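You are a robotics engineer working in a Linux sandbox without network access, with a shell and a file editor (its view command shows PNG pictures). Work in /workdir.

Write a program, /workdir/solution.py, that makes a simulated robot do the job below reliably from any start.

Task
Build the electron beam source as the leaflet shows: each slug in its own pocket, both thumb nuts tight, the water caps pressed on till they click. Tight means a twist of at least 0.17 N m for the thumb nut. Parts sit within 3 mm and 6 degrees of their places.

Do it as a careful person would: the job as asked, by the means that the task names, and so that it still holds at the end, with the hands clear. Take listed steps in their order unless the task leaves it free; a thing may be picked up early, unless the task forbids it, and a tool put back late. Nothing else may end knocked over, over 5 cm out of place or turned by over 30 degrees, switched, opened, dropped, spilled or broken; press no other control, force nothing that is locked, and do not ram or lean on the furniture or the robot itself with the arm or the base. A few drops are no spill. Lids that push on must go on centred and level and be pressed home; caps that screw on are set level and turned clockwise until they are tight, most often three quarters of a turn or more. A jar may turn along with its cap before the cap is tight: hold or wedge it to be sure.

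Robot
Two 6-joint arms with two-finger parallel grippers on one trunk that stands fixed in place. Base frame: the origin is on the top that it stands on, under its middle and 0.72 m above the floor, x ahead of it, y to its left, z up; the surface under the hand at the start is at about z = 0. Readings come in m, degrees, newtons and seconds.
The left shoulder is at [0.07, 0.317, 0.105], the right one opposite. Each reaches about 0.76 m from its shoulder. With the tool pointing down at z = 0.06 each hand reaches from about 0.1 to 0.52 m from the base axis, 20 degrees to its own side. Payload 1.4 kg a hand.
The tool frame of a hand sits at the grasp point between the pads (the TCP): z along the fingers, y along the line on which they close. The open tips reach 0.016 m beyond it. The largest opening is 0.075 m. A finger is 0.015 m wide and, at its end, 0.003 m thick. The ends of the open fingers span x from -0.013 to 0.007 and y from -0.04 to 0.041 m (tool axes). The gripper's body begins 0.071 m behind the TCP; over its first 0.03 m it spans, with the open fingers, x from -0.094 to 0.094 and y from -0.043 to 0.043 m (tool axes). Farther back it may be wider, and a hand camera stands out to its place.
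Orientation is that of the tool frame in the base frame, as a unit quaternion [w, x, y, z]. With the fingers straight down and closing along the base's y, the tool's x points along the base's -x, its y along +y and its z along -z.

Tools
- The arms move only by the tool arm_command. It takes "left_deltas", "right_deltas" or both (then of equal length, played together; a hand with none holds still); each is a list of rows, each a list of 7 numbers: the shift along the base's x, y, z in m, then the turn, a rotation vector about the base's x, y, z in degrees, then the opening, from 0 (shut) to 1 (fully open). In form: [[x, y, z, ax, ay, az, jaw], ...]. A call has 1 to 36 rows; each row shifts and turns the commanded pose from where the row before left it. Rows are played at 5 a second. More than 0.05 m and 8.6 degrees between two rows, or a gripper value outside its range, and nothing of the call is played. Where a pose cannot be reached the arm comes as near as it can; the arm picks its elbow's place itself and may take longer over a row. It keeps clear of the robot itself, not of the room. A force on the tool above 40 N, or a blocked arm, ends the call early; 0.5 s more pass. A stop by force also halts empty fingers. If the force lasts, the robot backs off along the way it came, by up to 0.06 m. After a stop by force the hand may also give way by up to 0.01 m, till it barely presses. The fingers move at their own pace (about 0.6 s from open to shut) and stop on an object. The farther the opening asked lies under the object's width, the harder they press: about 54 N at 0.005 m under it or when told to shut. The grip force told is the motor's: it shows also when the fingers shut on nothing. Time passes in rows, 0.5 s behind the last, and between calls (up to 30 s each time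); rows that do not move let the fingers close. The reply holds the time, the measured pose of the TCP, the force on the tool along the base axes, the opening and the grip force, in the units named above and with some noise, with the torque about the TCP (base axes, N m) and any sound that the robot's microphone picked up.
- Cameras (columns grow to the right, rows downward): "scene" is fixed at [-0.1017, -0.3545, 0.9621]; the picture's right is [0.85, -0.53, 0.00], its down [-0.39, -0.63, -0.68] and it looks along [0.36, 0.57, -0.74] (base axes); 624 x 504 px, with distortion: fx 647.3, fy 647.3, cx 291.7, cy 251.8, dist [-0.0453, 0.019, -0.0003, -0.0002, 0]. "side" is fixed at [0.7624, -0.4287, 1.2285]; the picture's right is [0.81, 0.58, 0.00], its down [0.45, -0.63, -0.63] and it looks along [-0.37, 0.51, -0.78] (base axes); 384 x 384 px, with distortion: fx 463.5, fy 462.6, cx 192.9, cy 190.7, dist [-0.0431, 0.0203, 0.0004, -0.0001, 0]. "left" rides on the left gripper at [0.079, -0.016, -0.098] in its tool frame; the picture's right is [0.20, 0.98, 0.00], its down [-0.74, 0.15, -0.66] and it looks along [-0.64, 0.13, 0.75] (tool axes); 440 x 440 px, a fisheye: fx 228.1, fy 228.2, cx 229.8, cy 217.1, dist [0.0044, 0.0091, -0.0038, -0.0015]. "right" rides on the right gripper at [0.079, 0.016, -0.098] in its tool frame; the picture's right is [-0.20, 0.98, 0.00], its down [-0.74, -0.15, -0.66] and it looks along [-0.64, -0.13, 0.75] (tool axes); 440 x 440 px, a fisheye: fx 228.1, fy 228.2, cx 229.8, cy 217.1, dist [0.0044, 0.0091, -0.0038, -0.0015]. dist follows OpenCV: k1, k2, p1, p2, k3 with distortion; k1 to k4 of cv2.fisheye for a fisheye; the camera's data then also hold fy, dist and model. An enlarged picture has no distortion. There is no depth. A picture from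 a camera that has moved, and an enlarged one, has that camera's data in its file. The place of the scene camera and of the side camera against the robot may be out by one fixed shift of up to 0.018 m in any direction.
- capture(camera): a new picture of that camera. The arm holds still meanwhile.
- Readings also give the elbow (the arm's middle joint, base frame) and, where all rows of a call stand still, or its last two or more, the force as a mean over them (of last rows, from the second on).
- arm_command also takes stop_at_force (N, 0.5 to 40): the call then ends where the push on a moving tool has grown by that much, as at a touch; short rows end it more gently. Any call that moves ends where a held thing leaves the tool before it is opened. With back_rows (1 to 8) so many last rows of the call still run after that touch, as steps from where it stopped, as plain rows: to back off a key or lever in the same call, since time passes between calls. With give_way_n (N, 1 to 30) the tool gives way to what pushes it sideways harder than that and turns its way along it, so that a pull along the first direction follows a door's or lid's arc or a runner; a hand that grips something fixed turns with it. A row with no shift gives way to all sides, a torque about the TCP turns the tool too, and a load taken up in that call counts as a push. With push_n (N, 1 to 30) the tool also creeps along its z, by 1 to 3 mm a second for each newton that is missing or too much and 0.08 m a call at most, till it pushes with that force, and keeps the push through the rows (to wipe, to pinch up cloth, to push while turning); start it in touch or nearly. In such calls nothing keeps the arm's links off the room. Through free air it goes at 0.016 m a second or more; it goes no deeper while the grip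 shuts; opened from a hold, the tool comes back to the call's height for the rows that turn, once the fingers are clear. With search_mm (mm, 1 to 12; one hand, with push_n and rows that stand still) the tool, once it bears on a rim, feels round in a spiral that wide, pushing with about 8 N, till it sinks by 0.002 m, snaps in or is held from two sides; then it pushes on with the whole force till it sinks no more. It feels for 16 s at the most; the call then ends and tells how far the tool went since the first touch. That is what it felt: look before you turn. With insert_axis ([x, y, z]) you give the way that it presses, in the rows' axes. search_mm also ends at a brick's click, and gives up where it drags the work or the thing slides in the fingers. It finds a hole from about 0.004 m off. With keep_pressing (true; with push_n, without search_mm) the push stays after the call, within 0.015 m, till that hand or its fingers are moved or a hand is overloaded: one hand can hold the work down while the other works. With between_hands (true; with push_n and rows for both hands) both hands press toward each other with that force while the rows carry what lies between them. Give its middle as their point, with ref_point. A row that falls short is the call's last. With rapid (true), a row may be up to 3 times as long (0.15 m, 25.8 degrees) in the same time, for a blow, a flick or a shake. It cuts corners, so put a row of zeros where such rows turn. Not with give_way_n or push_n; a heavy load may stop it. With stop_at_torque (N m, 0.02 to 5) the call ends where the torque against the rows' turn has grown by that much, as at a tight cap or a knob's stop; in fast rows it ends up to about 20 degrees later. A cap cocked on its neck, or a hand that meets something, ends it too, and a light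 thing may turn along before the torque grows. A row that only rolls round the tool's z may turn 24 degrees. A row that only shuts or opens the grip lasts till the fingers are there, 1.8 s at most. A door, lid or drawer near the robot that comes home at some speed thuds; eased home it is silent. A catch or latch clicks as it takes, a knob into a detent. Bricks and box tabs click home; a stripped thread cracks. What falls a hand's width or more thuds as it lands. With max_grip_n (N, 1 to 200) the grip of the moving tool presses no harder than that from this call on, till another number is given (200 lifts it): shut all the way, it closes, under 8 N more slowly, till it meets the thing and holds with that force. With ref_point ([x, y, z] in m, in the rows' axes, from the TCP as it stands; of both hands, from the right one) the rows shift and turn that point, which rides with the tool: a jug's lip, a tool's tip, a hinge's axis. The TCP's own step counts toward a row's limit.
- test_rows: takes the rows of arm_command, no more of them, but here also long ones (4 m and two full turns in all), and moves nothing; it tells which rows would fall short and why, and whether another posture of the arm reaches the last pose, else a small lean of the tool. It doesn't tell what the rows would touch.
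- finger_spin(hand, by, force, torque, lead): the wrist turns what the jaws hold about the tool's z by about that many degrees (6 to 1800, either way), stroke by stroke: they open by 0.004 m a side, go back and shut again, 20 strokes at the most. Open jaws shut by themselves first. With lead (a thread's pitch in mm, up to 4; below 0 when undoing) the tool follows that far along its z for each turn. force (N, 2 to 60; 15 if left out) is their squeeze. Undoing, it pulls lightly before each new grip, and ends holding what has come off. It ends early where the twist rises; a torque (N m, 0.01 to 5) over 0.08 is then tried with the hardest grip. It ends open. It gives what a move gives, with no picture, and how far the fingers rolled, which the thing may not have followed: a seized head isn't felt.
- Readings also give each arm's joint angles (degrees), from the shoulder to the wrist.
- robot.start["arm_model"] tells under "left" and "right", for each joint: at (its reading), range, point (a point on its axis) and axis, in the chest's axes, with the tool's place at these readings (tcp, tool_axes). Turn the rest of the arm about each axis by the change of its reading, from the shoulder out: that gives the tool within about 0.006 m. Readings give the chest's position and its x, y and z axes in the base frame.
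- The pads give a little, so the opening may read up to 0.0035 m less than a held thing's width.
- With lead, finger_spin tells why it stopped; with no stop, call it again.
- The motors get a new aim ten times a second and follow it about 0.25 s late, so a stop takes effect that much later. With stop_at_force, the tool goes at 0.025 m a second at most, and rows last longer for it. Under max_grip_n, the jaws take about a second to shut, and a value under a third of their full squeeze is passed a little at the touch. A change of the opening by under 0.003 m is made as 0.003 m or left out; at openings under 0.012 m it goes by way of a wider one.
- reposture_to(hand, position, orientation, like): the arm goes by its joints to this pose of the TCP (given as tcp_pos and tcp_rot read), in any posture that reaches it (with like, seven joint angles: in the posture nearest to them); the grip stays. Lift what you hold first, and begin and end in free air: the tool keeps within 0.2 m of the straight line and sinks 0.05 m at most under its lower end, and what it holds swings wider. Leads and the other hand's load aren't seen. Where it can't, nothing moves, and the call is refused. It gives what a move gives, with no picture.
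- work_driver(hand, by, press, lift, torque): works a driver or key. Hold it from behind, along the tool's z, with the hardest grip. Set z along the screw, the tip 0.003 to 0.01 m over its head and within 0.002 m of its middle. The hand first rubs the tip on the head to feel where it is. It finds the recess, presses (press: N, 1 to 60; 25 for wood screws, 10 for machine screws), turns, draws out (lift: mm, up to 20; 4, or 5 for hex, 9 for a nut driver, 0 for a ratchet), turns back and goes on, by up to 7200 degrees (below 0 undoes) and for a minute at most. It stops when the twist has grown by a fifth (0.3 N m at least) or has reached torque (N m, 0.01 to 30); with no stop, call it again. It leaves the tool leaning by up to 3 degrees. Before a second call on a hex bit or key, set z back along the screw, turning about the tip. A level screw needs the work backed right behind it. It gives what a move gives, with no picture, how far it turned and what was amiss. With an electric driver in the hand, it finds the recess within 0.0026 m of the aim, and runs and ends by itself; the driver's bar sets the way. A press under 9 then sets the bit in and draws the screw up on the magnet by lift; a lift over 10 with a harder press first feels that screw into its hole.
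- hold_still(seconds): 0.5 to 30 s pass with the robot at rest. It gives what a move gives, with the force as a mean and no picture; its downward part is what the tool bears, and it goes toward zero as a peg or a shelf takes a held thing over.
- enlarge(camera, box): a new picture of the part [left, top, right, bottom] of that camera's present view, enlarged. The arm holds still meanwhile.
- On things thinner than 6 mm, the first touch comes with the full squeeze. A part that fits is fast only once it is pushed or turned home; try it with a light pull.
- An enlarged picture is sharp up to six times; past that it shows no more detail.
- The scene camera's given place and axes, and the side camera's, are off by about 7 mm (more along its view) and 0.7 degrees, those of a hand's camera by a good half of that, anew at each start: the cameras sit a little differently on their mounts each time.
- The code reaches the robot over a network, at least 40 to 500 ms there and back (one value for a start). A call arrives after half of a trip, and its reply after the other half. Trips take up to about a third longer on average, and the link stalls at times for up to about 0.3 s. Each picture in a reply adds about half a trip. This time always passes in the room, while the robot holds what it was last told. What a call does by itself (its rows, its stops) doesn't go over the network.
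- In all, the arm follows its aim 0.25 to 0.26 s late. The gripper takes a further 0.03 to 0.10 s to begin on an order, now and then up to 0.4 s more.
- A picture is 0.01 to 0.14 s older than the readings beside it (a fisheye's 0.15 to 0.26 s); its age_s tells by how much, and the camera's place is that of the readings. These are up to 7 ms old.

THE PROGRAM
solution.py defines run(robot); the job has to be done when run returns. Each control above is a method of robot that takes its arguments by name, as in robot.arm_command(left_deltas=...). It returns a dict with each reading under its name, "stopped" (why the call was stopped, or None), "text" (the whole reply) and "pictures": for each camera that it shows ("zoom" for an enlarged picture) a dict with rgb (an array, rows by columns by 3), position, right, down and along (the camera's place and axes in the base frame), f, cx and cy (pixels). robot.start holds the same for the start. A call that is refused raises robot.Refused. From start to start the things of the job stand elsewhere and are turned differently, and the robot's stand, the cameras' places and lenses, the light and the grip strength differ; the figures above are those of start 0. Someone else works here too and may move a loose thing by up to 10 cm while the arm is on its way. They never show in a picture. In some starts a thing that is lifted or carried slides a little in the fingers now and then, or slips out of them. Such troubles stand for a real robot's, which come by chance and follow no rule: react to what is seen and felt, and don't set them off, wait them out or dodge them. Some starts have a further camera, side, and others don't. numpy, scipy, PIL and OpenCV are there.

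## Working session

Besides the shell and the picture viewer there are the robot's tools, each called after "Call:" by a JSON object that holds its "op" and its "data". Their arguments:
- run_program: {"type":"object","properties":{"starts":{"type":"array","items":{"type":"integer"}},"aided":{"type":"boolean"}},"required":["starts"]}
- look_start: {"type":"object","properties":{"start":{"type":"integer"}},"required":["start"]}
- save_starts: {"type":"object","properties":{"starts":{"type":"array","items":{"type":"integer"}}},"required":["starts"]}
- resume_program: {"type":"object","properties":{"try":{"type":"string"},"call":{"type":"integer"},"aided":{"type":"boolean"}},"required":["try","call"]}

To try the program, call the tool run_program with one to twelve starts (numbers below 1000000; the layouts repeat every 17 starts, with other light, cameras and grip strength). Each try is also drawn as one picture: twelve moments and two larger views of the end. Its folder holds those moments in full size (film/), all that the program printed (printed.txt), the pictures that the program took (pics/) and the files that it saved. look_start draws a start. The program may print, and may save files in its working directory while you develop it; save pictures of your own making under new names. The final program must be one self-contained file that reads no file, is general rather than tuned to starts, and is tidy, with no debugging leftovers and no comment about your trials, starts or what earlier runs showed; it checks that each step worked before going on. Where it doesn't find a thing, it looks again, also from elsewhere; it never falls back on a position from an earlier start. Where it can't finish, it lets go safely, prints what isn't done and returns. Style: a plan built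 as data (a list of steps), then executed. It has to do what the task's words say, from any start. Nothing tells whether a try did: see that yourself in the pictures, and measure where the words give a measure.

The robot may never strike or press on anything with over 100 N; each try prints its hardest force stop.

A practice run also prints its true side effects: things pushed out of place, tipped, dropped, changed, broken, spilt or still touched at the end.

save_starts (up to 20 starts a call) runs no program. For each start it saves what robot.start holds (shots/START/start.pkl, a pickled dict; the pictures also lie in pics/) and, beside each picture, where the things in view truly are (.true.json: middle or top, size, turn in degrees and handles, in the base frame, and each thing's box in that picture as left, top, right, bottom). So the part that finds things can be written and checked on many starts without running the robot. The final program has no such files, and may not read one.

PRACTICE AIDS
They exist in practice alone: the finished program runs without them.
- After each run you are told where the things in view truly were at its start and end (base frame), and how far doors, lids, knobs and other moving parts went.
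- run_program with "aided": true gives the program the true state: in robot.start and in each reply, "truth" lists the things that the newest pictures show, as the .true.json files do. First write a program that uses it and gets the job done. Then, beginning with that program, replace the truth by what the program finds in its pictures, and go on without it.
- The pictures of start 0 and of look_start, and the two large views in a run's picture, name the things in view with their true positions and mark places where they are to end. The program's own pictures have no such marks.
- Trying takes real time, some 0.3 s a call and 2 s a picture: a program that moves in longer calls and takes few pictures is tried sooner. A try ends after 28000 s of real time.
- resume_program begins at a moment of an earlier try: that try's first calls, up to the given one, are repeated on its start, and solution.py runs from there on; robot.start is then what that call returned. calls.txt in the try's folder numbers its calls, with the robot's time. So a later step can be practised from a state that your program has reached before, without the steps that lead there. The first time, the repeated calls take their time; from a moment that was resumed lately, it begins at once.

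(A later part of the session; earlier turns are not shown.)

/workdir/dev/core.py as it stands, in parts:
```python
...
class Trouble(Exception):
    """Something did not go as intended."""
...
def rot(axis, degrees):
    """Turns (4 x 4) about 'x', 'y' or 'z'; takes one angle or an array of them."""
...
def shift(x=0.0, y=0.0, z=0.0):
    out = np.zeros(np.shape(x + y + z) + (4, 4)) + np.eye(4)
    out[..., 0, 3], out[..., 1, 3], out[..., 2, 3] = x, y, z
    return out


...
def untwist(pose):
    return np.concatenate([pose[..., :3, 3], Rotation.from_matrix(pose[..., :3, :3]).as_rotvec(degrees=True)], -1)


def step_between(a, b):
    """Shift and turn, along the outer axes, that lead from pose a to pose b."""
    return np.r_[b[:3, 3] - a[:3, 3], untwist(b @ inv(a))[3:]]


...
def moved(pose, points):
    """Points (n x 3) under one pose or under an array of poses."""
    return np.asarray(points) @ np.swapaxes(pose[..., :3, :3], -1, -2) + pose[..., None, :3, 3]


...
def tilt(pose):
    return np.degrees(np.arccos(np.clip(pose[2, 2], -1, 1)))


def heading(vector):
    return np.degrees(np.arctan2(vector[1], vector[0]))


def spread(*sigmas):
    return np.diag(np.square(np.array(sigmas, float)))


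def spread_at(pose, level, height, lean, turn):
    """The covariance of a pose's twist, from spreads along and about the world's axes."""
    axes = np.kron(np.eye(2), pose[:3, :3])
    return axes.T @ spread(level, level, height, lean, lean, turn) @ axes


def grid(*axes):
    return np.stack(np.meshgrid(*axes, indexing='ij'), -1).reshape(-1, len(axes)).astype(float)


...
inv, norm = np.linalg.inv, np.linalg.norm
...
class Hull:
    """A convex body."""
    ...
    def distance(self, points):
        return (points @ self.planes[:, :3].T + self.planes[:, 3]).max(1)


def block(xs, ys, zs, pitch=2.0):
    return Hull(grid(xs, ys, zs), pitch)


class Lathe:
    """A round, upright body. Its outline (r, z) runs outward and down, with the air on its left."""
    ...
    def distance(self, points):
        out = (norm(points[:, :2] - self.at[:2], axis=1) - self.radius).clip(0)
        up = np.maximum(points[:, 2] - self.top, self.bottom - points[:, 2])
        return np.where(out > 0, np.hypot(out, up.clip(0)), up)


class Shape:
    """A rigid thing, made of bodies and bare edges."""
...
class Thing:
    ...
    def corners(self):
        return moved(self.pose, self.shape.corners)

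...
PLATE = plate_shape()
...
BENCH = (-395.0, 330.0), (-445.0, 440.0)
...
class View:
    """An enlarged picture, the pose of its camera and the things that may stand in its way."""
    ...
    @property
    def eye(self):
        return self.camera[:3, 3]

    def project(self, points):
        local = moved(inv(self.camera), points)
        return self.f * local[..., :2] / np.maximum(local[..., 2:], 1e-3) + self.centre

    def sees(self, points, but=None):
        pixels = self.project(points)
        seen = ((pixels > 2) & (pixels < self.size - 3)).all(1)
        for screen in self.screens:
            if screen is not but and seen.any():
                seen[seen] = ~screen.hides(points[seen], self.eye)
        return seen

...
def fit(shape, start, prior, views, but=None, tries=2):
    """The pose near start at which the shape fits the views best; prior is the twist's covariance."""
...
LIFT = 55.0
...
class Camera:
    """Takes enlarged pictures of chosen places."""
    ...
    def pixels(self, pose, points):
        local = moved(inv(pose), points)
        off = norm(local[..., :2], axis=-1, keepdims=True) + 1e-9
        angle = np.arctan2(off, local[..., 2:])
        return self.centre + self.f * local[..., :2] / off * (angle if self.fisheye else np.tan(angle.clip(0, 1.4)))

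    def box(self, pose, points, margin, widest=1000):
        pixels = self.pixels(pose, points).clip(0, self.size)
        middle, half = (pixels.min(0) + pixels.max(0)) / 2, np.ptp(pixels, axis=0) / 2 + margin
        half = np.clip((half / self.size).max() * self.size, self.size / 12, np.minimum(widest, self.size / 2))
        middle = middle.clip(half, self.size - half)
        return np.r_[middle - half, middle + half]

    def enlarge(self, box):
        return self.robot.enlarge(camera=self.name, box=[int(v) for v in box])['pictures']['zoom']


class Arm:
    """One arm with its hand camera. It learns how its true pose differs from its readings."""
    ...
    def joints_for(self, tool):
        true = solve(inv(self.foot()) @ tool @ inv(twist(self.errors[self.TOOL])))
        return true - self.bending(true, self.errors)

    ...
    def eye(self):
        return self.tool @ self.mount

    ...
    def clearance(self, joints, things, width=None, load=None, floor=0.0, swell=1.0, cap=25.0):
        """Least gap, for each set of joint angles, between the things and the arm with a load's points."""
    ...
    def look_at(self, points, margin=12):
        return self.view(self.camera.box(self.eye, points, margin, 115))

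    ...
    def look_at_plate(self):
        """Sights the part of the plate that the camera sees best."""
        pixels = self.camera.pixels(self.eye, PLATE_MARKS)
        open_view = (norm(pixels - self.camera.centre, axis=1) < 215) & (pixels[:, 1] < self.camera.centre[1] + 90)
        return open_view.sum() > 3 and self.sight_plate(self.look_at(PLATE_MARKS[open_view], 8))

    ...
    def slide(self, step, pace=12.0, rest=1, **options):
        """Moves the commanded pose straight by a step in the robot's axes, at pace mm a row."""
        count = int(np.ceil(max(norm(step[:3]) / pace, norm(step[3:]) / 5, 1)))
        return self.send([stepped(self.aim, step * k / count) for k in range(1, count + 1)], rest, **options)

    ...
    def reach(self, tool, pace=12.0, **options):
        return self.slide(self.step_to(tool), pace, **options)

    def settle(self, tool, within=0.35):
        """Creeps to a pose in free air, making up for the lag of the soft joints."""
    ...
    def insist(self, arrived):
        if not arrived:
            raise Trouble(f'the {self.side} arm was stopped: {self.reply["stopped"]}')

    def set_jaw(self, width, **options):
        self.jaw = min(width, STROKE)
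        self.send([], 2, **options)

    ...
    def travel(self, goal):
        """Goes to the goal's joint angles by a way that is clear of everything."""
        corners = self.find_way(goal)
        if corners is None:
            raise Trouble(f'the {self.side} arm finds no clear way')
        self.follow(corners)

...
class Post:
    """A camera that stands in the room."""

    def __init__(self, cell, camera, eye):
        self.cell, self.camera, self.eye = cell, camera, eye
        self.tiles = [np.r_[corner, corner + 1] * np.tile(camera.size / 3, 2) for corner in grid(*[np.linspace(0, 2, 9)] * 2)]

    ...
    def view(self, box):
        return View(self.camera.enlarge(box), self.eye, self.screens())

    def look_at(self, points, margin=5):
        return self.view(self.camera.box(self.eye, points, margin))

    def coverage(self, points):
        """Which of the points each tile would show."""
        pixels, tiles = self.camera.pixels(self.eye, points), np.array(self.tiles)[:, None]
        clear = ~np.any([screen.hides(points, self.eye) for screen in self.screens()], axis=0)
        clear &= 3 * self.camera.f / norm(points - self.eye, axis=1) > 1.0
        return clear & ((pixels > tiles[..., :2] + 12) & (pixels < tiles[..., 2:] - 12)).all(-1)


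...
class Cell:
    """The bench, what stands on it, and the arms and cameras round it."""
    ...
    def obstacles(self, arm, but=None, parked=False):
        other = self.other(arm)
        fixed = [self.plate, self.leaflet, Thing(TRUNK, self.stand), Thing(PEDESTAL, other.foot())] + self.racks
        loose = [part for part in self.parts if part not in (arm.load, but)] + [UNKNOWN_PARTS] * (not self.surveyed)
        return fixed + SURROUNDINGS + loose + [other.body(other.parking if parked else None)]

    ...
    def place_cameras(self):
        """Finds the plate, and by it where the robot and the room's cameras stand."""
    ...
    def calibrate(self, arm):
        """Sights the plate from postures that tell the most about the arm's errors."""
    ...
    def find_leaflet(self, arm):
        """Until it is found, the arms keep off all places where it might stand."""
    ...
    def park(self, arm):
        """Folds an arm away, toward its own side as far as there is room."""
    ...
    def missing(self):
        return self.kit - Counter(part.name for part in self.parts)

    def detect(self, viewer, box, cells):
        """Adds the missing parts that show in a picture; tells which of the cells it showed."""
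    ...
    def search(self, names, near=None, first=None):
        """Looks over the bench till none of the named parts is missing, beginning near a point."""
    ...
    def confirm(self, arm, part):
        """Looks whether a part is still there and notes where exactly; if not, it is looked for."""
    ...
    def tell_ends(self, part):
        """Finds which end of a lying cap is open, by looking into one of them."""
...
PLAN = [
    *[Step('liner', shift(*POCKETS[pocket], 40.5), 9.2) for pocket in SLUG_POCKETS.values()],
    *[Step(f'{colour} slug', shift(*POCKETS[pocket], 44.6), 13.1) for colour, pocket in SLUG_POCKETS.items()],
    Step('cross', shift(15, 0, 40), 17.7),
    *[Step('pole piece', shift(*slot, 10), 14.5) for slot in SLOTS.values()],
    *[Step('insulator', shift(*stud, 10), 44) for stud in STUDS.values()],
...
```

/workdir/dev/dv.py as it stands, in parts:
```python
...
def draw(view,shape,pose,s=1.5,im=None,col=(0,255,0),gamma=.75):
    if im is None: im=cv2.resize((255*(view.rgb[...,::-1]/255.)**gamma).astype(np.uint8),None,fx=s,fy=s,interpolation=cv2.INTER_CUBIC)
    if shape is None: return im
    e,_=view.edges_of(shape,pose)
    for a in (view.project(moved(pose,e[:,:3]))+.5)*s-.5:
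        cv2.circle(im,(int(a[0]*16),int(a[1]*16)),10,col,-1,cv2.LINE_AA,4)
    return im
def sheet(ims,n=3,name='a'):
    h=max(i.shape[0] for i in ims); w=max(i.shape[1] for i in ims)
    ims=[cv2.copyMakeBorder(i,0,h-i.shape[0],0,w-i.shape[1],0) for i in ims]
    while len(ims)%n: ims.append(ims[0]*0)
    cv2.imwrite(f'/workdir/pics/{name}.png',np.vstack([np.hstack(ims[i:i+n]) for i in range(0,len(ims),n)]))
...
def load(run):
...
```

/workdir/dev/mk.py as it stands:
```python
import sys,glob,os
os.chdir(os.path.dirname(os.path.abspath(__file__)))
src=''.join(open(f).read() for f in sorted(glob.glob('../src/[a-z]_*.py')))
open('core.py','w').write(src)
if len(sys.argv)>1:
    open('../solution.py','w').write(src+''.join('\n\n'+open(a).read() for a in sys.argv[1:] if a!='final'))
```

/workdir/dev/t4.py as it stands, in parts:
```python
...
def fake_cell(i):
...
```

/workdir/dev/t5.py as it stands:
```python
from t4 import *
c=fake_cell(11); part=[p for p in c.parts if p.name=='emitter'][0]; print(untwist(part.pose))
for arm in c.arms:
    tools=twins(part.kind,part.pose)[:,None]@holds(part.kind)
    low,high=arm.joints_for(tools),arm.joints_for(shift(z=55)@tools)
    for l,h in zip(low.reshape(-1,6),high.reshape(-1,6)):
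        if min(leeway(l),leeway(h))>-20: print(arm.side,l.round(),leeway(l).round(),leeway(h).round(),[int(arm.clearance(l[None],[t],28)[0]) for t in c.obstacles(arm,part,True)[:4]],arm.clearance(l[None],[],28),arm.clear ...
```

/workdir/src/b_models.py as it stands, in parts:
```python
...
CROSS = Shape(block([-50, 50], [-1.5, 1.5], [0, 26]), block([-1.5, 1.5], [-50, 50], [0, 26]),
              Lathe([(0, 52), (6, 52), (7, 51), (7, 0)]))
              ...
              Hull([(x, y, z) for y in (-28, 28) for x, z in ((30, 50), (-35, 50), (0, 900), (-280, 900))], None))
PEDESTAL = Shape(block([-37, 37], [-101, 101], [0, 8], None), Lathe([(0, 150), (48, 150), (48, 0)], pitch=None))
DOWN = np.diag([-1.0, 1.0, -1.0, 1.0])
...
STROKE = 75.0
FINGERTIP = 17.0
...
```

```bash
cd /workdir/dev; sed -i 's/if min(leeway(l),leeway(h))>-20/if not np.isnan(l+h).any() and min(leeway(l),leeway(h))>-20/' t5.py; python t5.py
```

```text
[-192.  -75.    0.   -0.   -0. -104.]
left [-91.  43.  69.  59.  -2. -13.] 28.0 16.0 [2, 2, -16, 2] [2.34] [-21.88]
left [-90.  33.  86.  42.  -5. -13.] 45.0 33.0 [2, 2, -10, 2] [2.65] [-10.07]
left [-89.  25. 101.  25.  -7. -13.] 56.0 50.0 [2, 2, -6, 2] [2.93] [-4.25]
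right [144. -66. 169.  65. -28. 115.] -1.0 0.0 [-72, -72, -72, -72] [-72.] [-77.66]
right [ 89. -13. 141.  52.  -0. -13.] 27.0 20.0 [2, 2, -5, 2] [2.] [-3.81]
right [ 87.  -2. 134.  58.   2. -11.] 29.0 15.0 [2, 2, 0, 2] [2.08] [2.48]
right [ 91. -24. 147.  48.  -3. -15.] 21.0 24.0 [-1, -1, -1, -1] [-1.39] [3.27]
right [ 86.   9. 127.  64.   3.  -9.] 23.0 10.0 [2, 2, -3, 2] [2.14] [-0.52]
right [ 95. -37. 153.  45.  -6. -18.] 15.0 27.0 [-8, -8, -8, -8] [-8.72] [-8.72]
right [ 85.  19. 121.  70.   5.  -8.] 17.0 4.0 [1, 1, -12, 1] [1.96] [1.]
right [101. -50. 159.  43. -12. -22.] 9.0 21.0 [-12, -12, -12, -12] [-12.02] [-12.02]
```

```bash
cd /workdir/dev; cat > t6.py <<'E'
from dv import *
S=pickle.load(open('sc.pkl','rb')); ims=[]
TR=Shape(Lathe([(0,50),(52,50),(52,0)],pitch=6),Hull([(x,y,z) for y in(-28,28) for x,z in((30,50),(-35,50),(0,900),(-280,900))],6))
for (i,cam),(p,c,O) in S.items():
    v=View(p,c); px=v.project(np.array([[0,0,170.]])-O)[0]; sc=v.f/norm(v.eye+O-[0,0,170])
    if v.sees(np.array([[0,0,0],[0,0,250.]])-O).all() and (cam=='scene' or len(ims)<3):
        z=.9/sc; im=draw(v,TR,shift(*-O),z); im=cv2.getRectSubPix(im,(300,420),tuple(map(float,px*z))); cv2.putText(im,f'{i} {(v.eye+O).round()}',(5,15),0,.45,(0,0,255),1); ims.append(im)
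print(len(ims)); sheet(ims[:15],5)
E
python t6.py
```

```text
18/workdir/dev/core.py:550: RuntimeWarning: Mean of empty slice.
  return edges[seen], seen.mean()
numpy/_core/_methods.py:144: RuntimeWarning: invalid value encountered in scalar divide
  ret = ret.dtype.type(ret / rcount)
```

View /workdir/pics/a.png

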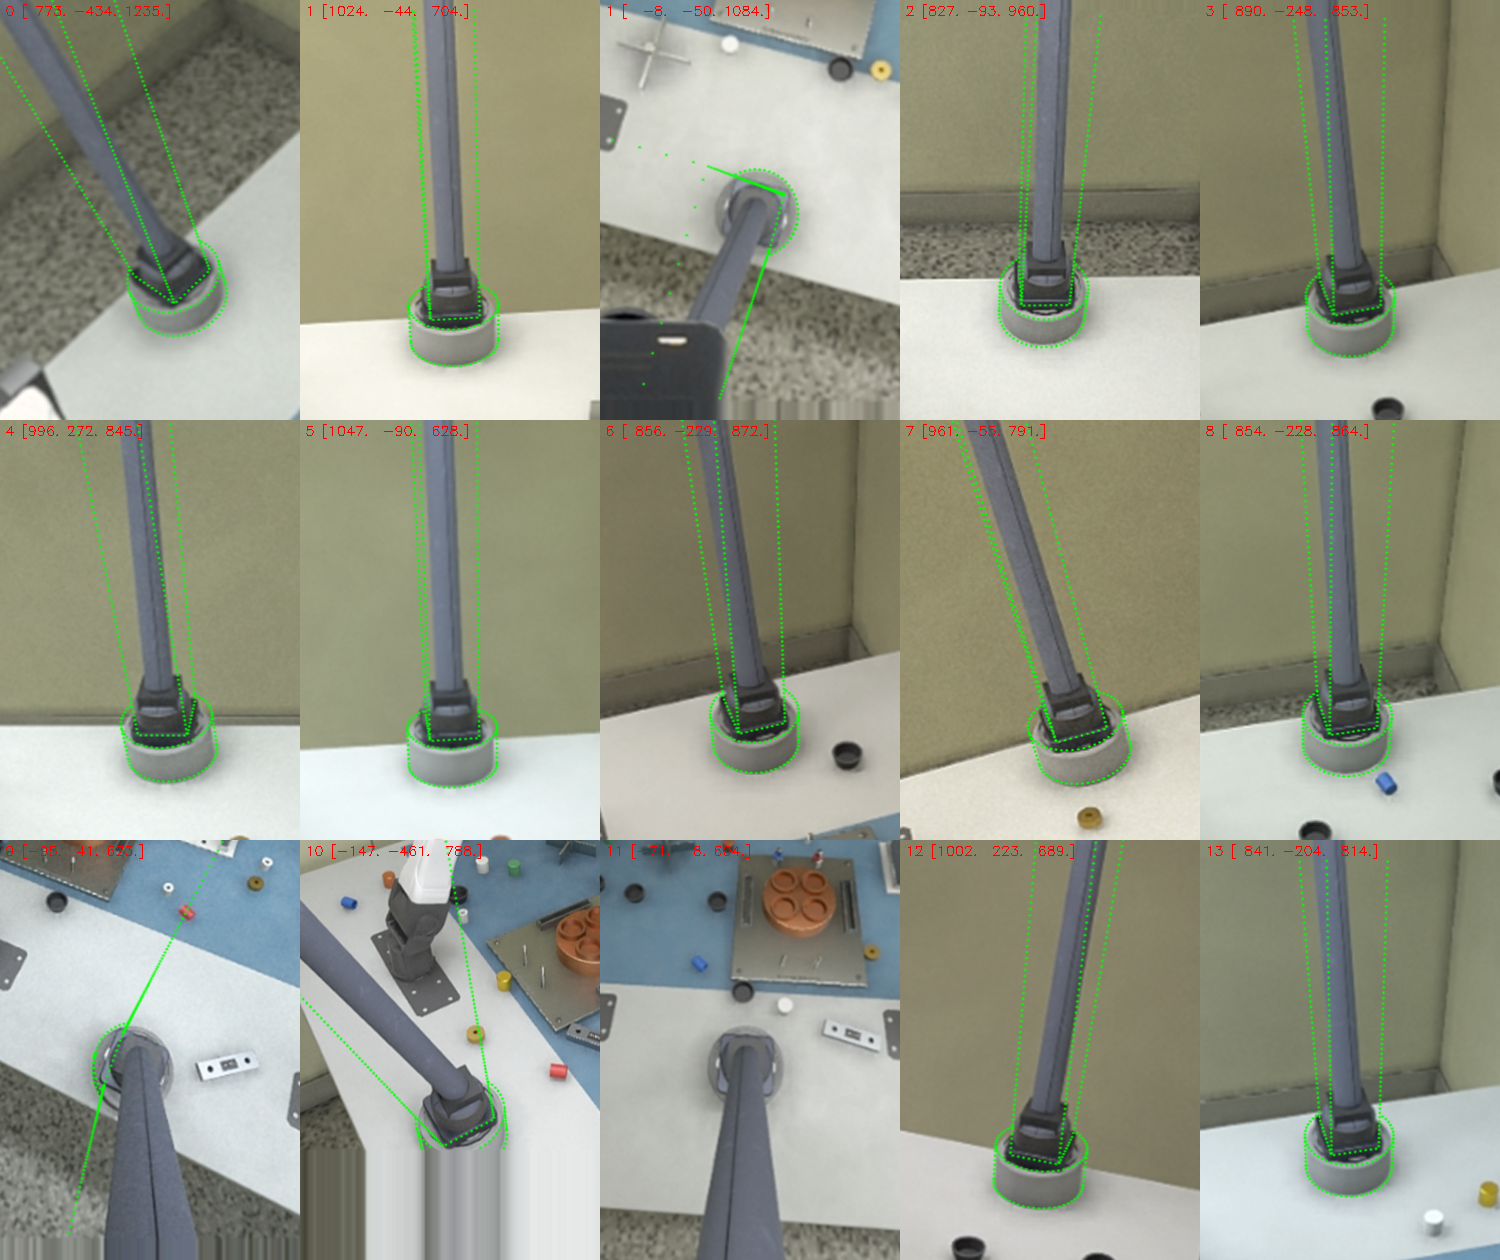

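```bash
cd /workdir/dev; cat > t6.py <<'E'
from dv import *
S=pickle.load(open('sc.pkl','rb')); ims=[]
P=Shape(Lathe([(0,500),(16.5,500),(16.5,20)],pitch=5))
for (i,cam),(p,c,O) in S.items():
    v=View(p,c)
    if abs(v.eye[1]+O[1])>200 and v.sees(np.array([[0,0,100],[-40,0,300.]])-O).all():
        fs=[fit(P,shift(*-O)@shift(z=100)@rot('y',l),spread(2,.5,.1,.1,2,.1),[v]) for l in(-5,-10,-15,-20)]; f=max(fs,key=lambda f:f.score)
        print(i,cam,untwist(shift(*O)@f.pose),round(f.score,2))
E
python t6.py
```

```text
0 scene [ -2.1    1.76  99.23  -0.34 -19.73  -0.06] 0.8
0 side [ -3.21  -0.35  98.83  -0.04 -19.88  -0.01] 0.71
2 side [ -1.9   -1.73  99.31   0.23 -19.72   0.04] 0.81
3 scene [ -6.21  -0.43  98.23  -0.02 -22.84  -0.  ] 0.84
3 side [ -3.5    0.46  98.73  -0.08 -19.59  -0.01] 0.8
4 scene [ -1.59  -1.1   99.44   0.15 -19.69   0.03] 0.81
4 side [ -1.41   0.19  99.47  -0.13 -19.37  -0.02] 0.85
5 side [  3.51   0.5  101.28  -0.07 -19.9   -0.01] 0.81
6 scene [ -4.82  -0.67  98.2   -0.06 -22.83  -0.01] 0.86
6 side [  0.28   0.65 100.1   -0.15 -19.06  -0.03] 0.68
7 side [  0.52   0.42 100.18  -0.2  -19.82  -0.03] 0.71
8 scene [ -4.12  -0.7   98.48  -0.04 -21.79  -0.01] 0.87
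9 side [  0.06  -1.17 100.04   0.11 -19.24   0.02] 0.8
10 scene [ -0.9    1.53  99.65  -0.33 -19.43  -0.06] 0.7
10 side [  0.07  -0.64 100.03   0.08 -19.85   0.01] 0.87
11 side [ -4.63  -0.08  99.11  -0.02 -19.68  -0.  ] 0.81
12 scene [ -2.37  -0.42  99.12   0.1  -21.65   0.02] 0.84
12 side [-16.89   0.33  93.85   0.01 -20.48   0.  ] 0.53
13 scene [ -4.92  -0.46  98.16  -0.09 -22.17  -0.02] 0.83
14 scene [ -3.21   1.79  98.83  -0.3  -20.2   -0.05] 0.61
15 side [ -0.66   0.39  99.76  -0.07 -19.23  -0.01] 0.81
16 side [ -1.52   0.3   99.59  -0.04 -19.81  -0.01] 0.82
```

```bash
cd /workdir; python - <<'E'
p='src/b_models.py'; s=open(p).read()
a=s.index("TRUNK = "); b=s.index("PEDESTAL = ")
s=s[:a]+'''TRUNK = Shape(Lathe([(0, 60), (51, 60), (51, 0)], pitch=None), block([-36, 36], [-30, 30], [50, 105], None),
              Hull([(x - 0.358 * up, y, 100 + up) for x, y, up in grid([-22, 22], [-20, 20], [0, 600])], None))
'''+s[b:]
open(p,'w').write(s)
E
cat > src/g_skills.py <<'E'
# ----------------------------------------------------------------------------------------- skills

def widest_opening(arm, part, tool, wider):
    """The first of the openings at which the fingers stay clear of the part's neighbours."""
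    joints, things = arm.joints_for(tool)[None], arm.cell.obstacles(arm, part)
    gaps = [arm.clearance(joints, things, part.kind.width + extra, cap=6)[0] for extra in wider]
    return part.kind.width + next(extra for extra, gap in zip(wider, gaps) if gap > min(1.5, max(gaps) - 0.2))


def take(leg):
    """Looks at the part from close by, grips it and lifts it."""
    arm, part, cell = leg.arm, leg.part, leg.arm.cell
    arm.jaw = min(part.kind.width + 30, STROKE)
    arm.travel(arm.joints_for(shift(z=LIFT) @ leg.start @ leg.hold))
    part.pose = leg.start
    cell.confirm(arm, part)
    if norm(part.pose[:2, 3] - leg.start[:2, 3]) > 10:
        raise Trouble(f'the {part.name} has been moved')
    arm.jaw = widest_opening(arm, part, part.pose @ leg.hold, (22, 18, 14, 10, 8, 6))
    above = shift(z=(part.corners[:, 2].max() - (part.pose @ leg.hold)[2, 3] + FINGERTIP + 5).clip(10, 30))
    arm.insist(arm.reach(above @ part.pose @ leg.hold, rest=2))
    cell.confirm(arm, part)
    grip = part.pose @ leg.hold
    arm.settle(above @ grip, 0.8)
    arm.insist(arm.reach(grip, 5.0, stop_at_force=14))
    arm.settle(grip, 0.6)
    arm.set_jaw(0)
    if not -5 < arm.width - part.kind.width < 3:
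        raise Trouble(f'the fingers closed to {arm.width:.0f} mm on the {part.name}')
    arm.load, arm.held, part.seated = part, inv(arm.tool) @ part.pose, False
    arm.held[1, 3] = 0
    arm.insist(arm.slide(np.r_[0, 0, LIFT, 0, 0, 0]))


def inspect_load(arm):
    """Measures how the part sits in the fingers."""
    part = arm.load
    view = arm.look_at(moved(arm.tool @ arm.held, part.shape.corners), 10)
    axes = np.kron(np.eye(2), arm.held[:3, :3])
    free = 0.5 if part.shape is not CROSS else 4
    for doubt in (1, 3):
        prior = axes.T @ spread(doubt, 0.4, doubt, 0.7, 3 * doubt, 1 + free) @ axes
        found = fit(part.shape, part.pose, prior, [view], part)
        if found.score > 0.55:
            arm.held, part.pose = inv(arm.tool) @ found.pose, found.pose
            return
    raise Trouble(f'the {part.name} does not show in the fingers')


def line_up(arm, pose, sight):
    """Brings the held part to a pose in free air."""
    if sight and not arm.look_at_plate():
        raise Trouble('the plate does not show')
    inspect_load(arm)
    arm.settle(pose @ inv(arm.held))


def lower(arm, pose, force=10.0):
    """Lowers the held part to a pose till it bears; tells how far above it it came to rest."""
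    arm.reach(shift(z=-3) @ pose @ inv(arm.held), 4.0, rest=2, stop_at_force=force)
    return (arm.tool @ arm.held)[2, 3] - pose[2, 3]


def let_go(arm, lift):
    """Opens the fingers round the part and draws the hand up."""
    part = arm.load
    part.pose = arm.tool @ arm.held
    arm.slide(step_between(arm.aim, arm.reading) * [0, 0, 1, 0, 0, 0], rest=0)
    arm.load = None
    arm.set_jaw(widest_opening(arm, part, arm.tool, (10, 8, 6)))
    arm.insist(arm.slide(np.r_[0, 0, lift, 0, 0, 0], 8.0))


def set_down(arm, pose):
    """Leaves the held part on the bench."""
    part = arm.load
    arm.travel(arm.joints_for(shift(z=LIFT) @ pose @ inv(arm.held)))
    line_up(arm, shift(z=8) @ pose, sight=False)
    lower(arm, shift(z=-2) @ pose, 8.0)
    let_go(arm, LIFT)
    part.pose = pose if tilt(pose) > 45 else shift(*pose[:2, 3]) @ rot('z', heading(pose[:, 0]))
    arm.cell.confirm(arm, part)


def offer(arm, step, seat):
    """Lines the held part up just over where it can first touch."""
    arm.travel(arm.joints_for(shift(z=step.lift) @ seat @ inv(arm.held)))
    for height in (step.depth + 4, step.depth + 2):
        line_up(arm, shift(z=height) @ seat, sight=True)


def seat(arm, step, pose):
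    part = arm.load
    offer(arm, step, pose)
    short = lower(arm, pose)
    print(f'{part.name}: short {short:.1f}', arm.reply['stopped'])
    if short > 2.0:
        raise Trouble(f'the {part.name} stops {short:.0f} mm short of its seat')
    let_go(arm, step.lift)
    part.pose = pose
    check(arm, part, pose)


def check(arm, part, pose):
    arm.look_at_plate()
    found = fit(part.shape, pose, spread_at(pose, 1.5, 1, 2, 2), [arm.look_at(part.corners)], part)
    print('  check', untwist(inv(pose) @ found.pose).round(1), round(found.score, 2), round(found.share, 2))
    part.seated = True


E
cat > src/i_run.py <<'E'
def carry_out(cell, step):
    for _ in range(8):
        try:
            parts = [part for part in cell.parts if part.name == step.part and not part.seated]
            if not parts:
                cell.search([step.part])
                continue
            for part in parts:
                if not part.ends_known:
                    cell.tell_ends(part)
            leg = choose_leg(cell, parts, step)
            cell.call(leg.arm)
            take(leg)
            if leg.final:
                return seat(leg.arm, step, leg.end)
            set_down(leg.arm, leg.end)
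        except Trouble as trouble:
            print(f'{step.part}: {trouble}')
            if any(arm.load for arm in cell.arms):
                raise
    raise Trouble('too many tries')


def prepare(robot):
    cell = Cell(robot, [step.part for step in PLAN])
    cell.place_cameras()
    for arm in cell.arms:
        cell.calibrate(arm)
        cell.find_leaflet(arm)
        cell.park(arm)
    cell.search(cell.kit)
    cell.surveyed = True
    return cell
E
cat > dev/dbg.py <<'E'
import pickle, time, sys, traceback
np.set_printoptions(linewidth=200,suppress=True,precision=1)
LOG=[]; LOGF=open('log.txt','w'); T0=time.process_time(); STATE={'n':0,'truth':None,'time':0}
def log(*a): print(f'[{STATE["n"]} t{STATE["time"]:.0f}]',*a,file=LOGF,flush=True)
class Spy:
    def __init__(s,r): s.r=r; s.start=r.start; s.Refused=r.Refused
    def __getattr__(s,name):
        def call(**k):
            out=getattr(s.r,name)(**k); STATE['n']+=1
            if out.get('truth'): STATE['truth']=out['truth']
            STATE['time']=out.get('time',STATE['time'])
            if out.get('stopped'): log('STOP',name,out['stopped'])
            if any(w in out['text'].lower() for w in('sound','heard','click','thud','crack','short')) or name not in('arm_command','enlarge'): log('TEXT',' | '.join(l for l in out['text'].split('\n') if not l.startswith(('left_','right_','chest','time')))[:500])
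            return out
        return call
_fit=fit
SHAPES={id(v):k for k,v in list(globals().items()) if isinstance(v,Shape)}
def fit(shape,start,prior,views,but=None,tries=2):
    f=_fit(shape,start,prior,views,but,tries); v=views[0]; who=sys._getframe(1).f_code.co_name
    if who=='examine': who=sys._getframe(2).f_code.co_name
    if who!='sightings':
        name=SHAPES.get(id(shape),'?')
        log(' fit',who,name,f'{f.score:.2f} sh{f.share:.2f}',step_between(start,f.pose),'at',f.pose[:3,3])
        LOG.append(dict(n=STATE['n'],who=who,shape=name,start=start,prior=prior,pose=f.pose,score=f.score,jpg=cv2.imencode('.png',v.rgb)[1],f=v.f,cx=v.centre[0]+.4,cy=v.centre[1]+.4,camera=v.camera,truth=STATE['truth'],
            screens=[('balls',s.middles,s.radii) if isinstance(s,Balls) else (SHAPES.get(id(s.shape),'hand'),s.pose) for s in v.screens if s is not but],arm=getattr(v,'arm',None)))
    return f
_view=Arm.view
def view(self,box):
    v=_view(self,box); v.arm=dict(side=self.side,width=self.width,joints=self.joints,tool=self.tool,errors=self.errors,mount=self.mount,stand=self.cell.stand); return v
Arm.view=view
def traced(f):
    def g(*a,**k):
        log(f.__name__); return f(*a,**k)
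    return g
_choose=choose_leg
def choose_leg(cell,parts,step):
    l=_choose(cell,parts,step); log('LEG',step.part,l.arm.side,'cost',round(l.cost),'hold',round(np.degrees(np.arccos(-l.hold[2,2]))),'from',l.start[:3,3],'to',l.end[:3,3],'j',l.arm.joints_for(l.start@l.hold).round(),l.arm.joints_for(l.end@l.hold).round()); return l
_print=print
def print(*a,**k):
    if 'file' not in k: log('PRINT',*a)
    _print(*a,**k)
def finish():
    _print('cpu',round(time.process_time()-T0),'calls',STATE['n']); pickle.dump(LOG,open('d.pkl','wb'))
E
cat > dev/x2.py <<'E'
def run(robot):
    try:
        cell=prepare(Spy(robot)); print('missing',dict(cell.missing()),'leaflet',untwist(cell.leaflet.pose))
        for step in PLAN[:14]: carry_out(cell,step)
    except Trouble as e: print('gave up',e)
    finally: finish()
E
cd dev; python mk.py dbg.py x2.py; python t4.py 0 11
```

```text
0 37 lin:l0(16) lin:l0(16) lin:l20(21) lin:l20(21) slu:l10(18) slu:l20(21) slu:l10(18) slu:l10(18) cro:l0(17) pie:l10(19) pie:l20(40)>l0 ins:l0(17) ins:r0(32)>l0 emi:l0(27) nut:l0(15) nut:l30(39)>l0 cap:l90(67)>r52>l0 cap:r52(53)>l0
11 20 lin:r0(16) lin:r10(18) lin:l10(18) lin:l0(16) slu:l10(18) slu:l10(27) slu:r10(19) slu:l10(18) cro:l10(20) pie:r0(17) pie:r0(33)>r0 ins:r0(16) ins:r0(16) emi:r0(24) nut:r0(15) nut:r0(23) cap:r52(61)>r0 cap:FAIL[array([  98., -247.])]
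```

Call:
{"op": "run_program", "data": {"starts": [1], "aided": true}}

```text
start 1: the program crashed; ended at 83 s after 32 calls; force stops 0; side effects: none; picture: runs/009_start1/film.png
truly, at the start (base frame, m): crucible liner middle [0.205, -0.057, 0.009], turned 11.0 degrees; copper slug middle [0.407, 0.22, 0.012], turned -86.0 degrees; crucible liner middle [0.486, 0.183, 0.009], turned -22.0 degrees; alumina slug middle [0.199, 0.092, 0.012], turned -80.0 degrees; crucible liner middle [0.269, 0.307, 0.009], turned 16.0 degrees; nitride slug middle [0.34, 0.169, 0.012], turned -175.0 degrees; crucible liner middle [0.265, 0.385, 0.009], turned 85.0 degrees; chromia slug middle [0.45, 0.364, 0.012], turned 158.0 degrees; divider cross middle [0.163, 0.187, 0.026], turned 0.0 degrees; pole piece middle [0.455, -0.155, 0.038], turned -90.0 degrees; pole piece middle [0.455, -0.225, 0.038], turned 90.0 degrees; ceramic insulator middle [0.511, -0.075, 0.009], turned 150.0 degrees; ceramic insulator middle [0.196, -0.16, 0.009], turned -77.0 degrees; emitter block middle [0.534, -0.334, 0.007], turned -166.0 degrees; thumb nut middle [0.274, -0.243, 0.007], turned -67.0 degrees; thumb nut middle [0.218, -0.108, 0.007], turned 94.0 degrees
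truly, at the end (base frame, m): crucible liner middle [0.205, -0.057, 0.009], turned 11.0 degrees; copper slug middle [0.407, 0.22, 0.012], turned -86.0 degrees; crucible liner middle [0.486, 0.183, 0.009], turned -22.0 degrees; alumina slug middle [0.199, 0.092, 0.012], turned -80.0 degrees; crucible liner middle [0.269, 0.307, 0.009], turned 16.0 degrees; nitride slug middle [0.34, 0.169, 0.012], turned -175.0 degrees; crucible liner middle [0.265, 0.385, 0.009], turned 85.0 degrees; chromia slug middle [0.45, 0.364, 0.012], turned 158.0 degrees; divider cross middle [0.163, 0.187, 0.026], turned 0.0 degrees; pole piece middle [0.455, -0.155, 0.038], turned -90.0 degrees; pole piece middle [0.455, -0.225, 0.038], turned 90.0 degrees; ceramic insulator middle [0.511, -0.075, 0.009], turned 150.0 degrees; ceramic insulator middle [0.196, -0.16, 0.009], turned -77.0 degrees; emitter block middle [0.534, -0.334, 0.007], turned -166.0 degrees; thumb nut middle [0.274, -0.243, 0.007], turned -67.0 degrees; thumb nut middle [0.218, -0.108, 0.007], turned 94.0 degrees
cpu 4 calls 32
Traceback (most recent call last):
  File "solution.py", line 1593, in run
    cell=prepare(Spy(robot)); print('missing',dict(cell.missing()),'leaflet',untwist(cell.leaflet.pose))
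  File "solution.py", line 1541, in prepare
    cell.search(cell.kit)
    ~~~~~~~~~~~^^^^^^^^^^
  File "solution.py", line 1213, in search
    options = [(shown @ odds, post, box, shown) for post in self.posts for shown, box in zip(post.coverage(cells), post.tiles)]
                                                                                             ~~~~~~~~~~~~~^^^^^^^
  File "solution.py", line 1039, in coverage
    clear = ~np.any([screen.hides(points, self.eye) for screen in self.screens()], axis=0)
                     ~~~~~~~~~~~~^^^^^^^^^^^^^^^^^^
  File "solution.py", line 273, in hides
    ways = self.middles - eye
           ~~~~~~~~~~~~~^~~~~
ValueError: operands could not be broadcast together with shapes (97,3) (4,4)
```

```bash
cd /workdir; sed -i 's/def eye(self):\n        return self.tool/XX/; s/self\.eye/self.lens/g' src/d_arm.py; python - <<'E'
p='src/d_arm.py'; s=open(p).read(); s=s.replace("def eye(self):","def lens(self):"); open(p,'w').write(s)
p='src/e_cell.py'; s=open(p).read()
s=s.replace("def __init__(self, cell, camera, eye):\n        self.cell, self.camera, self.eye = cell, camera, eye","def __init__(self, cell, camera, lens):\n        self.cell, self.camera, self.lens, self.eye = cell, camera, lens, lens[:3, 3]")
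s=s.replace("self.camera.enlarge(box), self.eye","self.camera.enlarge(box), self.lens").replace("self.camera.box(self.eye","self.camera.box(self.lens").replace("self.camera.pixels(self.eye","self.camera.pixels(self.lens")
open(p,'w').write(s)
E
cd dev; python mk.py dbg.py x2.py; python -m pyflakes core.py 2>&1 | head; cat > t7.py <<'E'
from t4 import *
import core
c=fake_cell(1); c.parts=[]; V,T,O=load('008_start1'); tiles=[v for v in V if v.tag=='tile']
p=Post(c,Camera(c.robot,'scene'),tiles[0].camera); t=time.time()
cells = grid(np.arange(*BENCH[0], 10), np.arange(*BENCH[1], 10), [8]); cells=cells[PLATE.distance(cells)>3]
print(p.coverage(cells).sum(1).max(),time.time()-t)
class F:
    def view(s,b): s.v=tiles[b]; s.v.screens=s.v.screens[:2]+c.screens(); return s.v
    def look_at(s,p): return s.v
for k in range(len(tiles)): c.detect(F(),k,cells)
print(c.missing(),time.time()-t,[(p.name,(p.middle+O).round()) for p in c.parts][:3])
E
python t7.py
```

```text
python3.13: No module named pyflakes
1183 0.06480288505554199
Counter({'insulator': 1}) 9.106416463851929 [('insulator', array([ 195., -160.,    7.])), ('red cap', array([ 238., -295.,    7.])), ('nut', array([ 272., -243.,    4.]))]
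```

Call:
{"op": "run_program", "data": {"starts": [1], "aided": true}}

```text
start 1: the program ran to its end; ended at 546 s after 351 calls; force stops 0; side effects: eb pole0 is still touched; picture: runs/010_start1/film.png
truly, at the start (base frame, m): crucible liner middle [0.205, -0.057, 0.009], turned 11.0 degrees; copper slug middle [0.407, 0.22, 0.012], turned -86.0 degrees; crucible liner middle [0.486, 0.183, 0.009], turned -22.0 degrees; alumina slug middle [0.199, 0.092, 0.012], turned -80.0 degrees; crucible liner middle [0.269, 0.307, 0.009], turned 16.0 degrees; nitride slug middle [0.34, 0.169, 0.012], turned -175.0 degrees; crucible liner middle [0.265, 0.385, 0.009], turned 85.0 degrees; chromia slug middle [0.45, 0.364, 0.012], turned 158.0 degrees; divider cross middle [0.163, 0.187, 0.026], turned 0.0 degrees; pole piece middle [0.455, -0.155, 0.038], turned -90.0 degrees; pole piece middle [0.455, -0.225, 0.038], turned 90.0 degrees; ceramic insulator middle [0.511, -0.075, 0.009], turned 150.0 degrees; ceramic insulator middle [0.196, -0.16, 0.009], turned -77.0 degrees; emitter block middle [0.534, -0.334, 0.007], turned -166.0 degrees; thumb nut middle [0.274, -0.243, 0.007], turned -67.0 degrees; thumb nut middle [0.218, -0.108, 0.007], turned 94.0 degrees
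truly, at the end (base frame, m): crucible liner middle [0.335, 0.001, 0.052], turned 40.0 degrees; copper slug middle [0.334, 0.051, 0.059], turned -122.0 degrees; crucible liner middle [0.335, 0.05, 0.052], turned 37.0 degrees; alumina slug middle [0.334, 0.001, 0.059], turned -49.0 degrees; crucible liner middle [0.385, 0.051, 0.052], turned -83.0 degrees; nitride slug middle [0.384, 0.0, 0.059], turned 157.0 degrees; crucible liner middle [0.385, -0.001, 0.052], turned 117.0 degrees; chromia slug middle [0.384, 0.051, 0.059], turned 112.0 degrees; divider cross middle [0.359, 0.026, 0.068], turned 0.0 degrees; pole piece middle [0.359, 0.109, 0.057], turned -90.0 degrees; pole piece middle [0.455, -0.225, 0.038], turned 90.0 degrees; ceramic insulator middle [0.511, -0.075, 0.009], turned 150.0 degrees; ceramic insulator middle [0.196, -0.16, 0.009], turned -77.0 degrees; emitter block middle [0.534, -0.334, 0.007], turned -166.0 degrees; thumb nut middle [0.274, -0.243, 0.007], turned -67.0 degrees; thumb nut middle [0.218, -0.108, 0.007], turned 94.0 degrees
missing {} leaflet [223.1 -40.6   0.    0.    0.    3.5]
liner: short 0.5 None
  check [-0.6 -0.3  0.9  0.2 -0.1 -0. ] 0.89 0.88
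liner: short 0.8 None
  check [-0.6 -0.2  0.9 -0.2 -0.   0.2] 0.93 0.87
liner: short 0.6 stopped in row 6 (left hand): the force on the tool changed by as much as was asked; the commanded pose now lies on the row's line, as far along as the tool got
  check [-0.1  0.7  1.4 -0.3  0.   0.2] 0.92 0.92
liner: short 0.3 None
  check [ 0.3 -0.   0.9 -0.1 -0.5  1. ] 0.92 0.94
green slug: short -0.2 None
  check [-1.9 -0.5  1.4 -0.2  0.5  0.1] 0.84 0.85
yellow slug: short 0.4 None
  check [-1.1 -0.4  1.2 -0.1  0.2  0. ] 0.91 0.86
white slug: the white slug was not where it had been
white slug: short 0.3 None
  check [-1.5 -0.3  1.7 -0.   0.2  0. ] 0.83 0.86
orange slug: short 0.1 None
  check [-1.5 -0.4  1.6 -0.1 -0.2 -0. ] 0.81 0.86
cross: short 0.2 None
  check [-1.  -0.9  0.5  0.2 -0.1 -0.1] 0.74 0.93
pole piece: short 10.7 stopped in row 5 (right hand): the force on the tool changed by as much as was asked; the commanded pose now lies on the row's line, as far along as the tool got
pole piece: the pole piece stops 11 mm short of its seat
gave up the pole piece stops 11 mm short of its seat
cpu 27 calls 351
```

```bash
cd /workdir/runs/010_start1; grep -n "LEG" log.txt | cut -c1-200; grep -A14 "LEG liner" log.txt | head -15; grep -B1 -A22 "LEG white" log.txt | head -30 | cut -c1-170;  grep -A22 "LEG pole" log.txt| cut -c1-170
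```

```text
39:[56 t84] LEG liner left cost 16 hold 0 from [-77.1 283.2  -3.2] to [40.  25.  40.5] j [  2.  -2. 129.  49.  -0.  -2.] [-44.  34.  72.  70.  -0. -60.]
50:[85 t142] LEG liner left cost 17 hold 0 from [-80.7 360.6  -2.7] to [ 40.  -25.   40.5] j [ 25.   1. 126.  50.  -0.   4.] [-38.  35.  71.  71.  -0.  99.]
61:[117 t190] LEG liner left cost 17 hold 0 from [-142.4  -81.5   -3.9] to [-10.  -25.   40.5] j [-65.  32.  86.  59.  -1.  51.] [-43.  34.  73.  70.  -1.  59.]
73:[142 t226] LEG liner left cost 16 hold 0 from [140.9 158.8  -2.4] to [-10.   25.   40.5] j [-22.  38.  75.  63.  -0. -82.] [-44.  31.  78.  68.  -1.  -0.]
84:[167 t264] LEG green slug left cost 18 hold 10 from [105.3 339.9  -1.7] to [40.  25.  44.6] j [ 9. 27. 91. 49. -2. -6.] [-39.  29.  77.  60.  -2.  -5.]
95:[196 t305] LEG yellow slug left cost 18 hold 10 from [-11.2 146.3  -7.6] to [ 40.  -25.   44.6] j [-26.   9. 117.  42.   0.   7.] [-44.  37.  64.  65.  -1.  -0.]
106:[229 t350] LEG white slug right cost 19 hold 10 from [-148.1   66.9   -2.5] to [-10.  -25.   44.6] j [ 71.  33.  81.  54.  -0. -12.] [48. 29. 77. 62.  0. -3.]
111:[237 t367] LEG white slug left cost 18 hold 10 from [-233.    52.5    1.8] to [-10.  -25.   44.6] j [-79.  -6. 130.  44.   0.   7.] [-49.  28.  78.  60.  -0.   4.]
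122:[267 t418] LEG orange slug left cost 18 hold 10 from [ 58.3 196.7  -5.3] to [-10.   25.   44.6] j [-13.  19. 103.  45.  -0.   5.] [-43.  20.  90.  56.  -1.  -1.]
133:[297 t459] LEG cross left cost 19 hold 10 from [-184.2  162.3   -2.8] to [15.  0. 40.] j [-48. -28. 141.  55.   5.  33.] [-43.  28.  75.  64.   4.  28.]
144:[323 t497] LEG pole piece right cost 27 hold 30 from [ 107.  -180.3   -1.9] to [15. 85. 10.] j [ 24.  13. 109.  27. -11. -21.] [ 60.  42.  60.  59. -25. -56.]
[56 t84] LEG liner left cost 16 hold 0 from [-77.1 283.2  -3.2] to [40.  25.  40.5] j [  2.  -2. 129.  49.  -0.  -2.] [-44.  34.  72.  70.  -0. -60.]
[58 t106]  fit confirm LINER 0.95 sh1.00 [-0.6 -0.1  1.8  0.1  0.2 -1.2] at [-77.7 283.1  -1.4]
[60 t109]  fit confirm LINER 0.95 sh1.00 [ 0.2 -0.9 -0.2  0.  -0.  -3.7] at [-77.6 282.2  -1.7]
[66 t121]  fit sight_plate PLATE 0.69 sh0.77 [-1.7 -0.6  0.7 -0.1  0.3 -0.3] at [-1.7 -0.6  0.7]
[67 t121]  fit inspect_load LINER 0.83 sh0.93 [ 0.4 -1.  -0.1  0.1 -0.1 -0.1] at [42.3 24.2 64.5]
[72 t127]  fit sight_plate PLATE 0.68 sh0.71 [-0.3 -0.7  0.5 -0.1 -0.  -0.1] at [-0.3 -0.7  0.5]
[73 t127]  fit inspect_load LINER 0.84 sh0.93 [ 0.1  0.1  0.2  0.  -0.1 -0.1] at [40.5 26.3 52.9]
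[80 t138] PRINT liner: short 0.5 None
[84 t142]  fit sight_plate PLATE 0.69 sh0.77 [ 0.4  1.2 -0.1  0.1  0.1  0.2] at [ 0.4  1.2 -0.1]
[85 t142]  fit check LINER 0.89 sh0.88 [-0.2  0.6  0.9 -0.2 -0.1 -0. ] at [39.8 25.6 41.4]
[85 t142] PRINT   check [-0.6 -0.3  0.9  0.2 -0.1 -0. ] 0.89 0.88
[85 t142] LEG liner left cost 17 hold 0 from [-80.7 360.6  -2.7] to [ 40.  -25.   40.5] j [ 25.   1. 126.  50.  -0.   4.] [-38.  35.  71.  71.  -0.  99.]
[87 t149]  fit confirm LINER 0.94 sh1.00 [-1.5  1.6  1.2  0.4  0.3  2.3] at [-82.2 362.2  -1.5]
[89 t152]  fit confirm LINER 0.93 sh1.00 [-0.1  0.3  0.2  0.1  0.1 -3. ] at [-82.3 362.5  -1.4]
[96 t166]  fit sight_plate PLATE 0.77 sh0.72 [-2.  -1.6 -0.1 -0.2  0.2 -0.1] at [-2.  -1.6 -0.1]
[229 t350] PRINT   check [-1.1 -0.4  1.2 -0.1  0.2  0. ] 0.91 0.86
[229 t350] LEG white slug right cost 19 hold 10 from [-148.1   66.9   -2.5] to [-10.  -25.   44.6] j [ 71.  33.  81.  54.  -0. -12.] [48. 29. 77. 62.  0. -3.]
[232 t364]  fit confirm SLUG 0.86 sh1.00 [ 2.4  3.2  5.1  0.4 -0.5 -3.3] at [-145.7   70.     2.6]
[234 t367]  fit confirm SLUG 0.10 sh1.00 [-6.   7.   1.7 -0.5 -0.2 -0.3] at [-151.8   77.1    4.4]
[237 t367]  fit detect SLUG 0.83 sh1.00 [-0.1  0.1 -0.3 -0.2 -0.2  4. ] at [-233.    52.5    1.8]
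[237 t367] PRINT white slug: the white slug was not where it had been
[237 t367] LEG white slug left cost 18 hold 10 from [-233.    52.5    1.8] to [-10.  -25.   44.6] j [-79.  -6. 130.  44.   0.   7.] [-49.  28.  78.  60.  -0.   4.]
[241 t384]  fit confirm SLUG 0.78 sh1.00 [-1.7 -7.   0.3 -0.9 -0.8 -1.3] at [-234.7   45.4    2.1]
[243 t387]  fit confirm SLUG 0.72 sh1.00 [-0.6 -0.9 -1.  -0.3  0.3  0.5] at [-235.3   44.6    1.1]
[251 t400]  fit sight_plate PLATE 0.74 sh0.67 [ 0.6 -1.   0.8 -0.2 -0.2  0. ] at [ 0.6 -1.   0.8]
[252 t400]  fit inspect_load SLUG 0.83 sh0.74 [ 1.  -0.1 -0.2 -1.  -0.7  0.3] at [-11.2 -23.9  70. ]
[259 t409]  fit sight_plate PLATE 0.73 sh0.59 [ 0.2 -0.   0.2 -0.  -0.   0. ] at [ 0.2 -0.   0.2]
[260 t409]  fit inspect_load SLUG 0.85 sh0.75 [ 0.1 -0.  -0.1  0.   0.   0.3] at [-10.6 -24.6  59.9]
[262 t413] PRINT white slug: short 0.3 None
[266 t418]  fit sight_plate PLATE 0.74 sh0.71 [ 0.1 -0.8 -0.  -0.1 -0.  -0.1] at [ 0.1 -0.8 -0. ]
[267 t418]  fit check SLUG 0.83 sh0.86 [-1.3  0.8  1.7  0.1  0.1  0. ] at [-11.3 -24.2  46.3]
[267 t418] PRINT   check [-1.5 -0.3  1.7 -0.   0.2  0. ] 0.83 0.86
[267 t418] LEG orange slug left cost 18 hold 10 from [ 58.3 196.7  -5.3] to [-10.   25.   44.6] j [-13.  19. 103.  45.  -0.   5.] [-43.  20.  90.  56.  -1.  -1.]
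[269 t423]  fit confirm SLUG 0.84 sh1.00 [ 3.5  0.1  3.2  0.5 -1.  -0.6] at [ 61.8 196.9  -2. ]
[271 t426]  fit confirm SLUG 0.91 sh1.00 [-0.2 -1.  -1.1  0.   0.1 -0.5] at [ 61.6 195.9  -3.1]
[277 t436]  fit sight_plate PLATE 0.75 sh0.63 [-0.2 -1.2  0.5 -0.1 -0.1 -0.1] at [-0.2 -1.2  0.5]
[278 t436]  fit inspect_load SLUG 0.84 sh0.74 [ 1.  -0.5 -0.1 -1.   0.1  0.4] at [-8.4 26.4 71.7]
[284 t444]  fit sight_plate PLATE 0.76 sh0.56 [ 0.1 -0.3  0.5 -0.  -0.1 -0. ] at [ 0.1 -0.3  0.5]
[285 t444]  fit inspect_load SLUG 0.87 sh0.75 [-0.1  0.1  0.2  0.  -0.1 -0.1] at [-10.5  25.1  60.7]
[292 t455] PRINT orange slug: short 0.1 None
[296 t459]  fit sight_plate PLATE 0.75 sh0.67 [ 0.7  0.5  0.2  0.  -0.1  0.2] at [0.7 0.5 0.2]
[297 t459]  fit check SLUG 0.81 sh0.86 [-1.3  0.8  1.6 -0.2 -0.  -0. ] at [-11.3  25.8  46.2]
[297 t459] PRINT   check [-1.5 -0.4  1.6 -0.1 -0.2 -0. ] 0.81 0.86
[297 t459] LEG cross left cost 19 hold 10 from [-184.2  162.3   -2.8] to [15.  0. 40.] j [-48. -28. 141.  55.   5.  33.] [-43.  28.  75.  64.   4.  28.]
[323 t497] LEG pole piece right cost 27 hold 30 from [ 107.  -180.3   -1.9] to [15. 85. 10.] j [ 24.  13. 109.  27. -11. -21.] [ 60.  42.  60.  59. -25. -56.]
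[326 t510]  fit confirm POLE 0.79 sh1.00 [ 7.6 -0.6  1.6 -0.6  0.5  0.3] at [ 114.6 -180.9   -0.4]
[328 t512]  fit confirm POLE 0.79 sh1.00 [-2.5 -1.6  1.4 -0.4  0.7 -0.3] at [ 112.1 -182.6    1.1]
[337 t529]  fit sight_plate PLATE 0.65 sh0.57 [ 0.6  1.5  1.9  0.2 -0.2  0.1] at [0.6 1.5 1.9]
[338 t529]  fit inspect_load POLE 0.70 sh0.76 [-1.9 -0.6 -2.1  0.4 -0.8 -0.1] at [ 6.5 78.6 49.1]
[345 t538]  fit sight_plate PLATE 0.54 sh0.52 [ 1.  -0.3  1.7  0.2 -0.  -0. ] at [ 1.  -0.3  1.7]
[346 t538]  fit inspect_load POLE 0.84 sh0.75 [0.7 0.1 2.7 0.2 1.2 0.3] at [14.4 83.7 27.5]
[351 t546] STOP arm_command stopped in row 5 (right hand): the force on the tool changed by as much as was asked; the commanded pose now lies on the row's line, as far al
[351 t546] PRINT pole piece: short 10.7 stopped in row 5 (right hand): the force on the tool changed by as much as was asked; the commanded pose now lies on the row's lin
[351 t546] PRINT pole piece: the pole piece stops 11 mm short of its seat
[351 t546] PRINT gave up the pole piece stops 11 mm short of its seat
```

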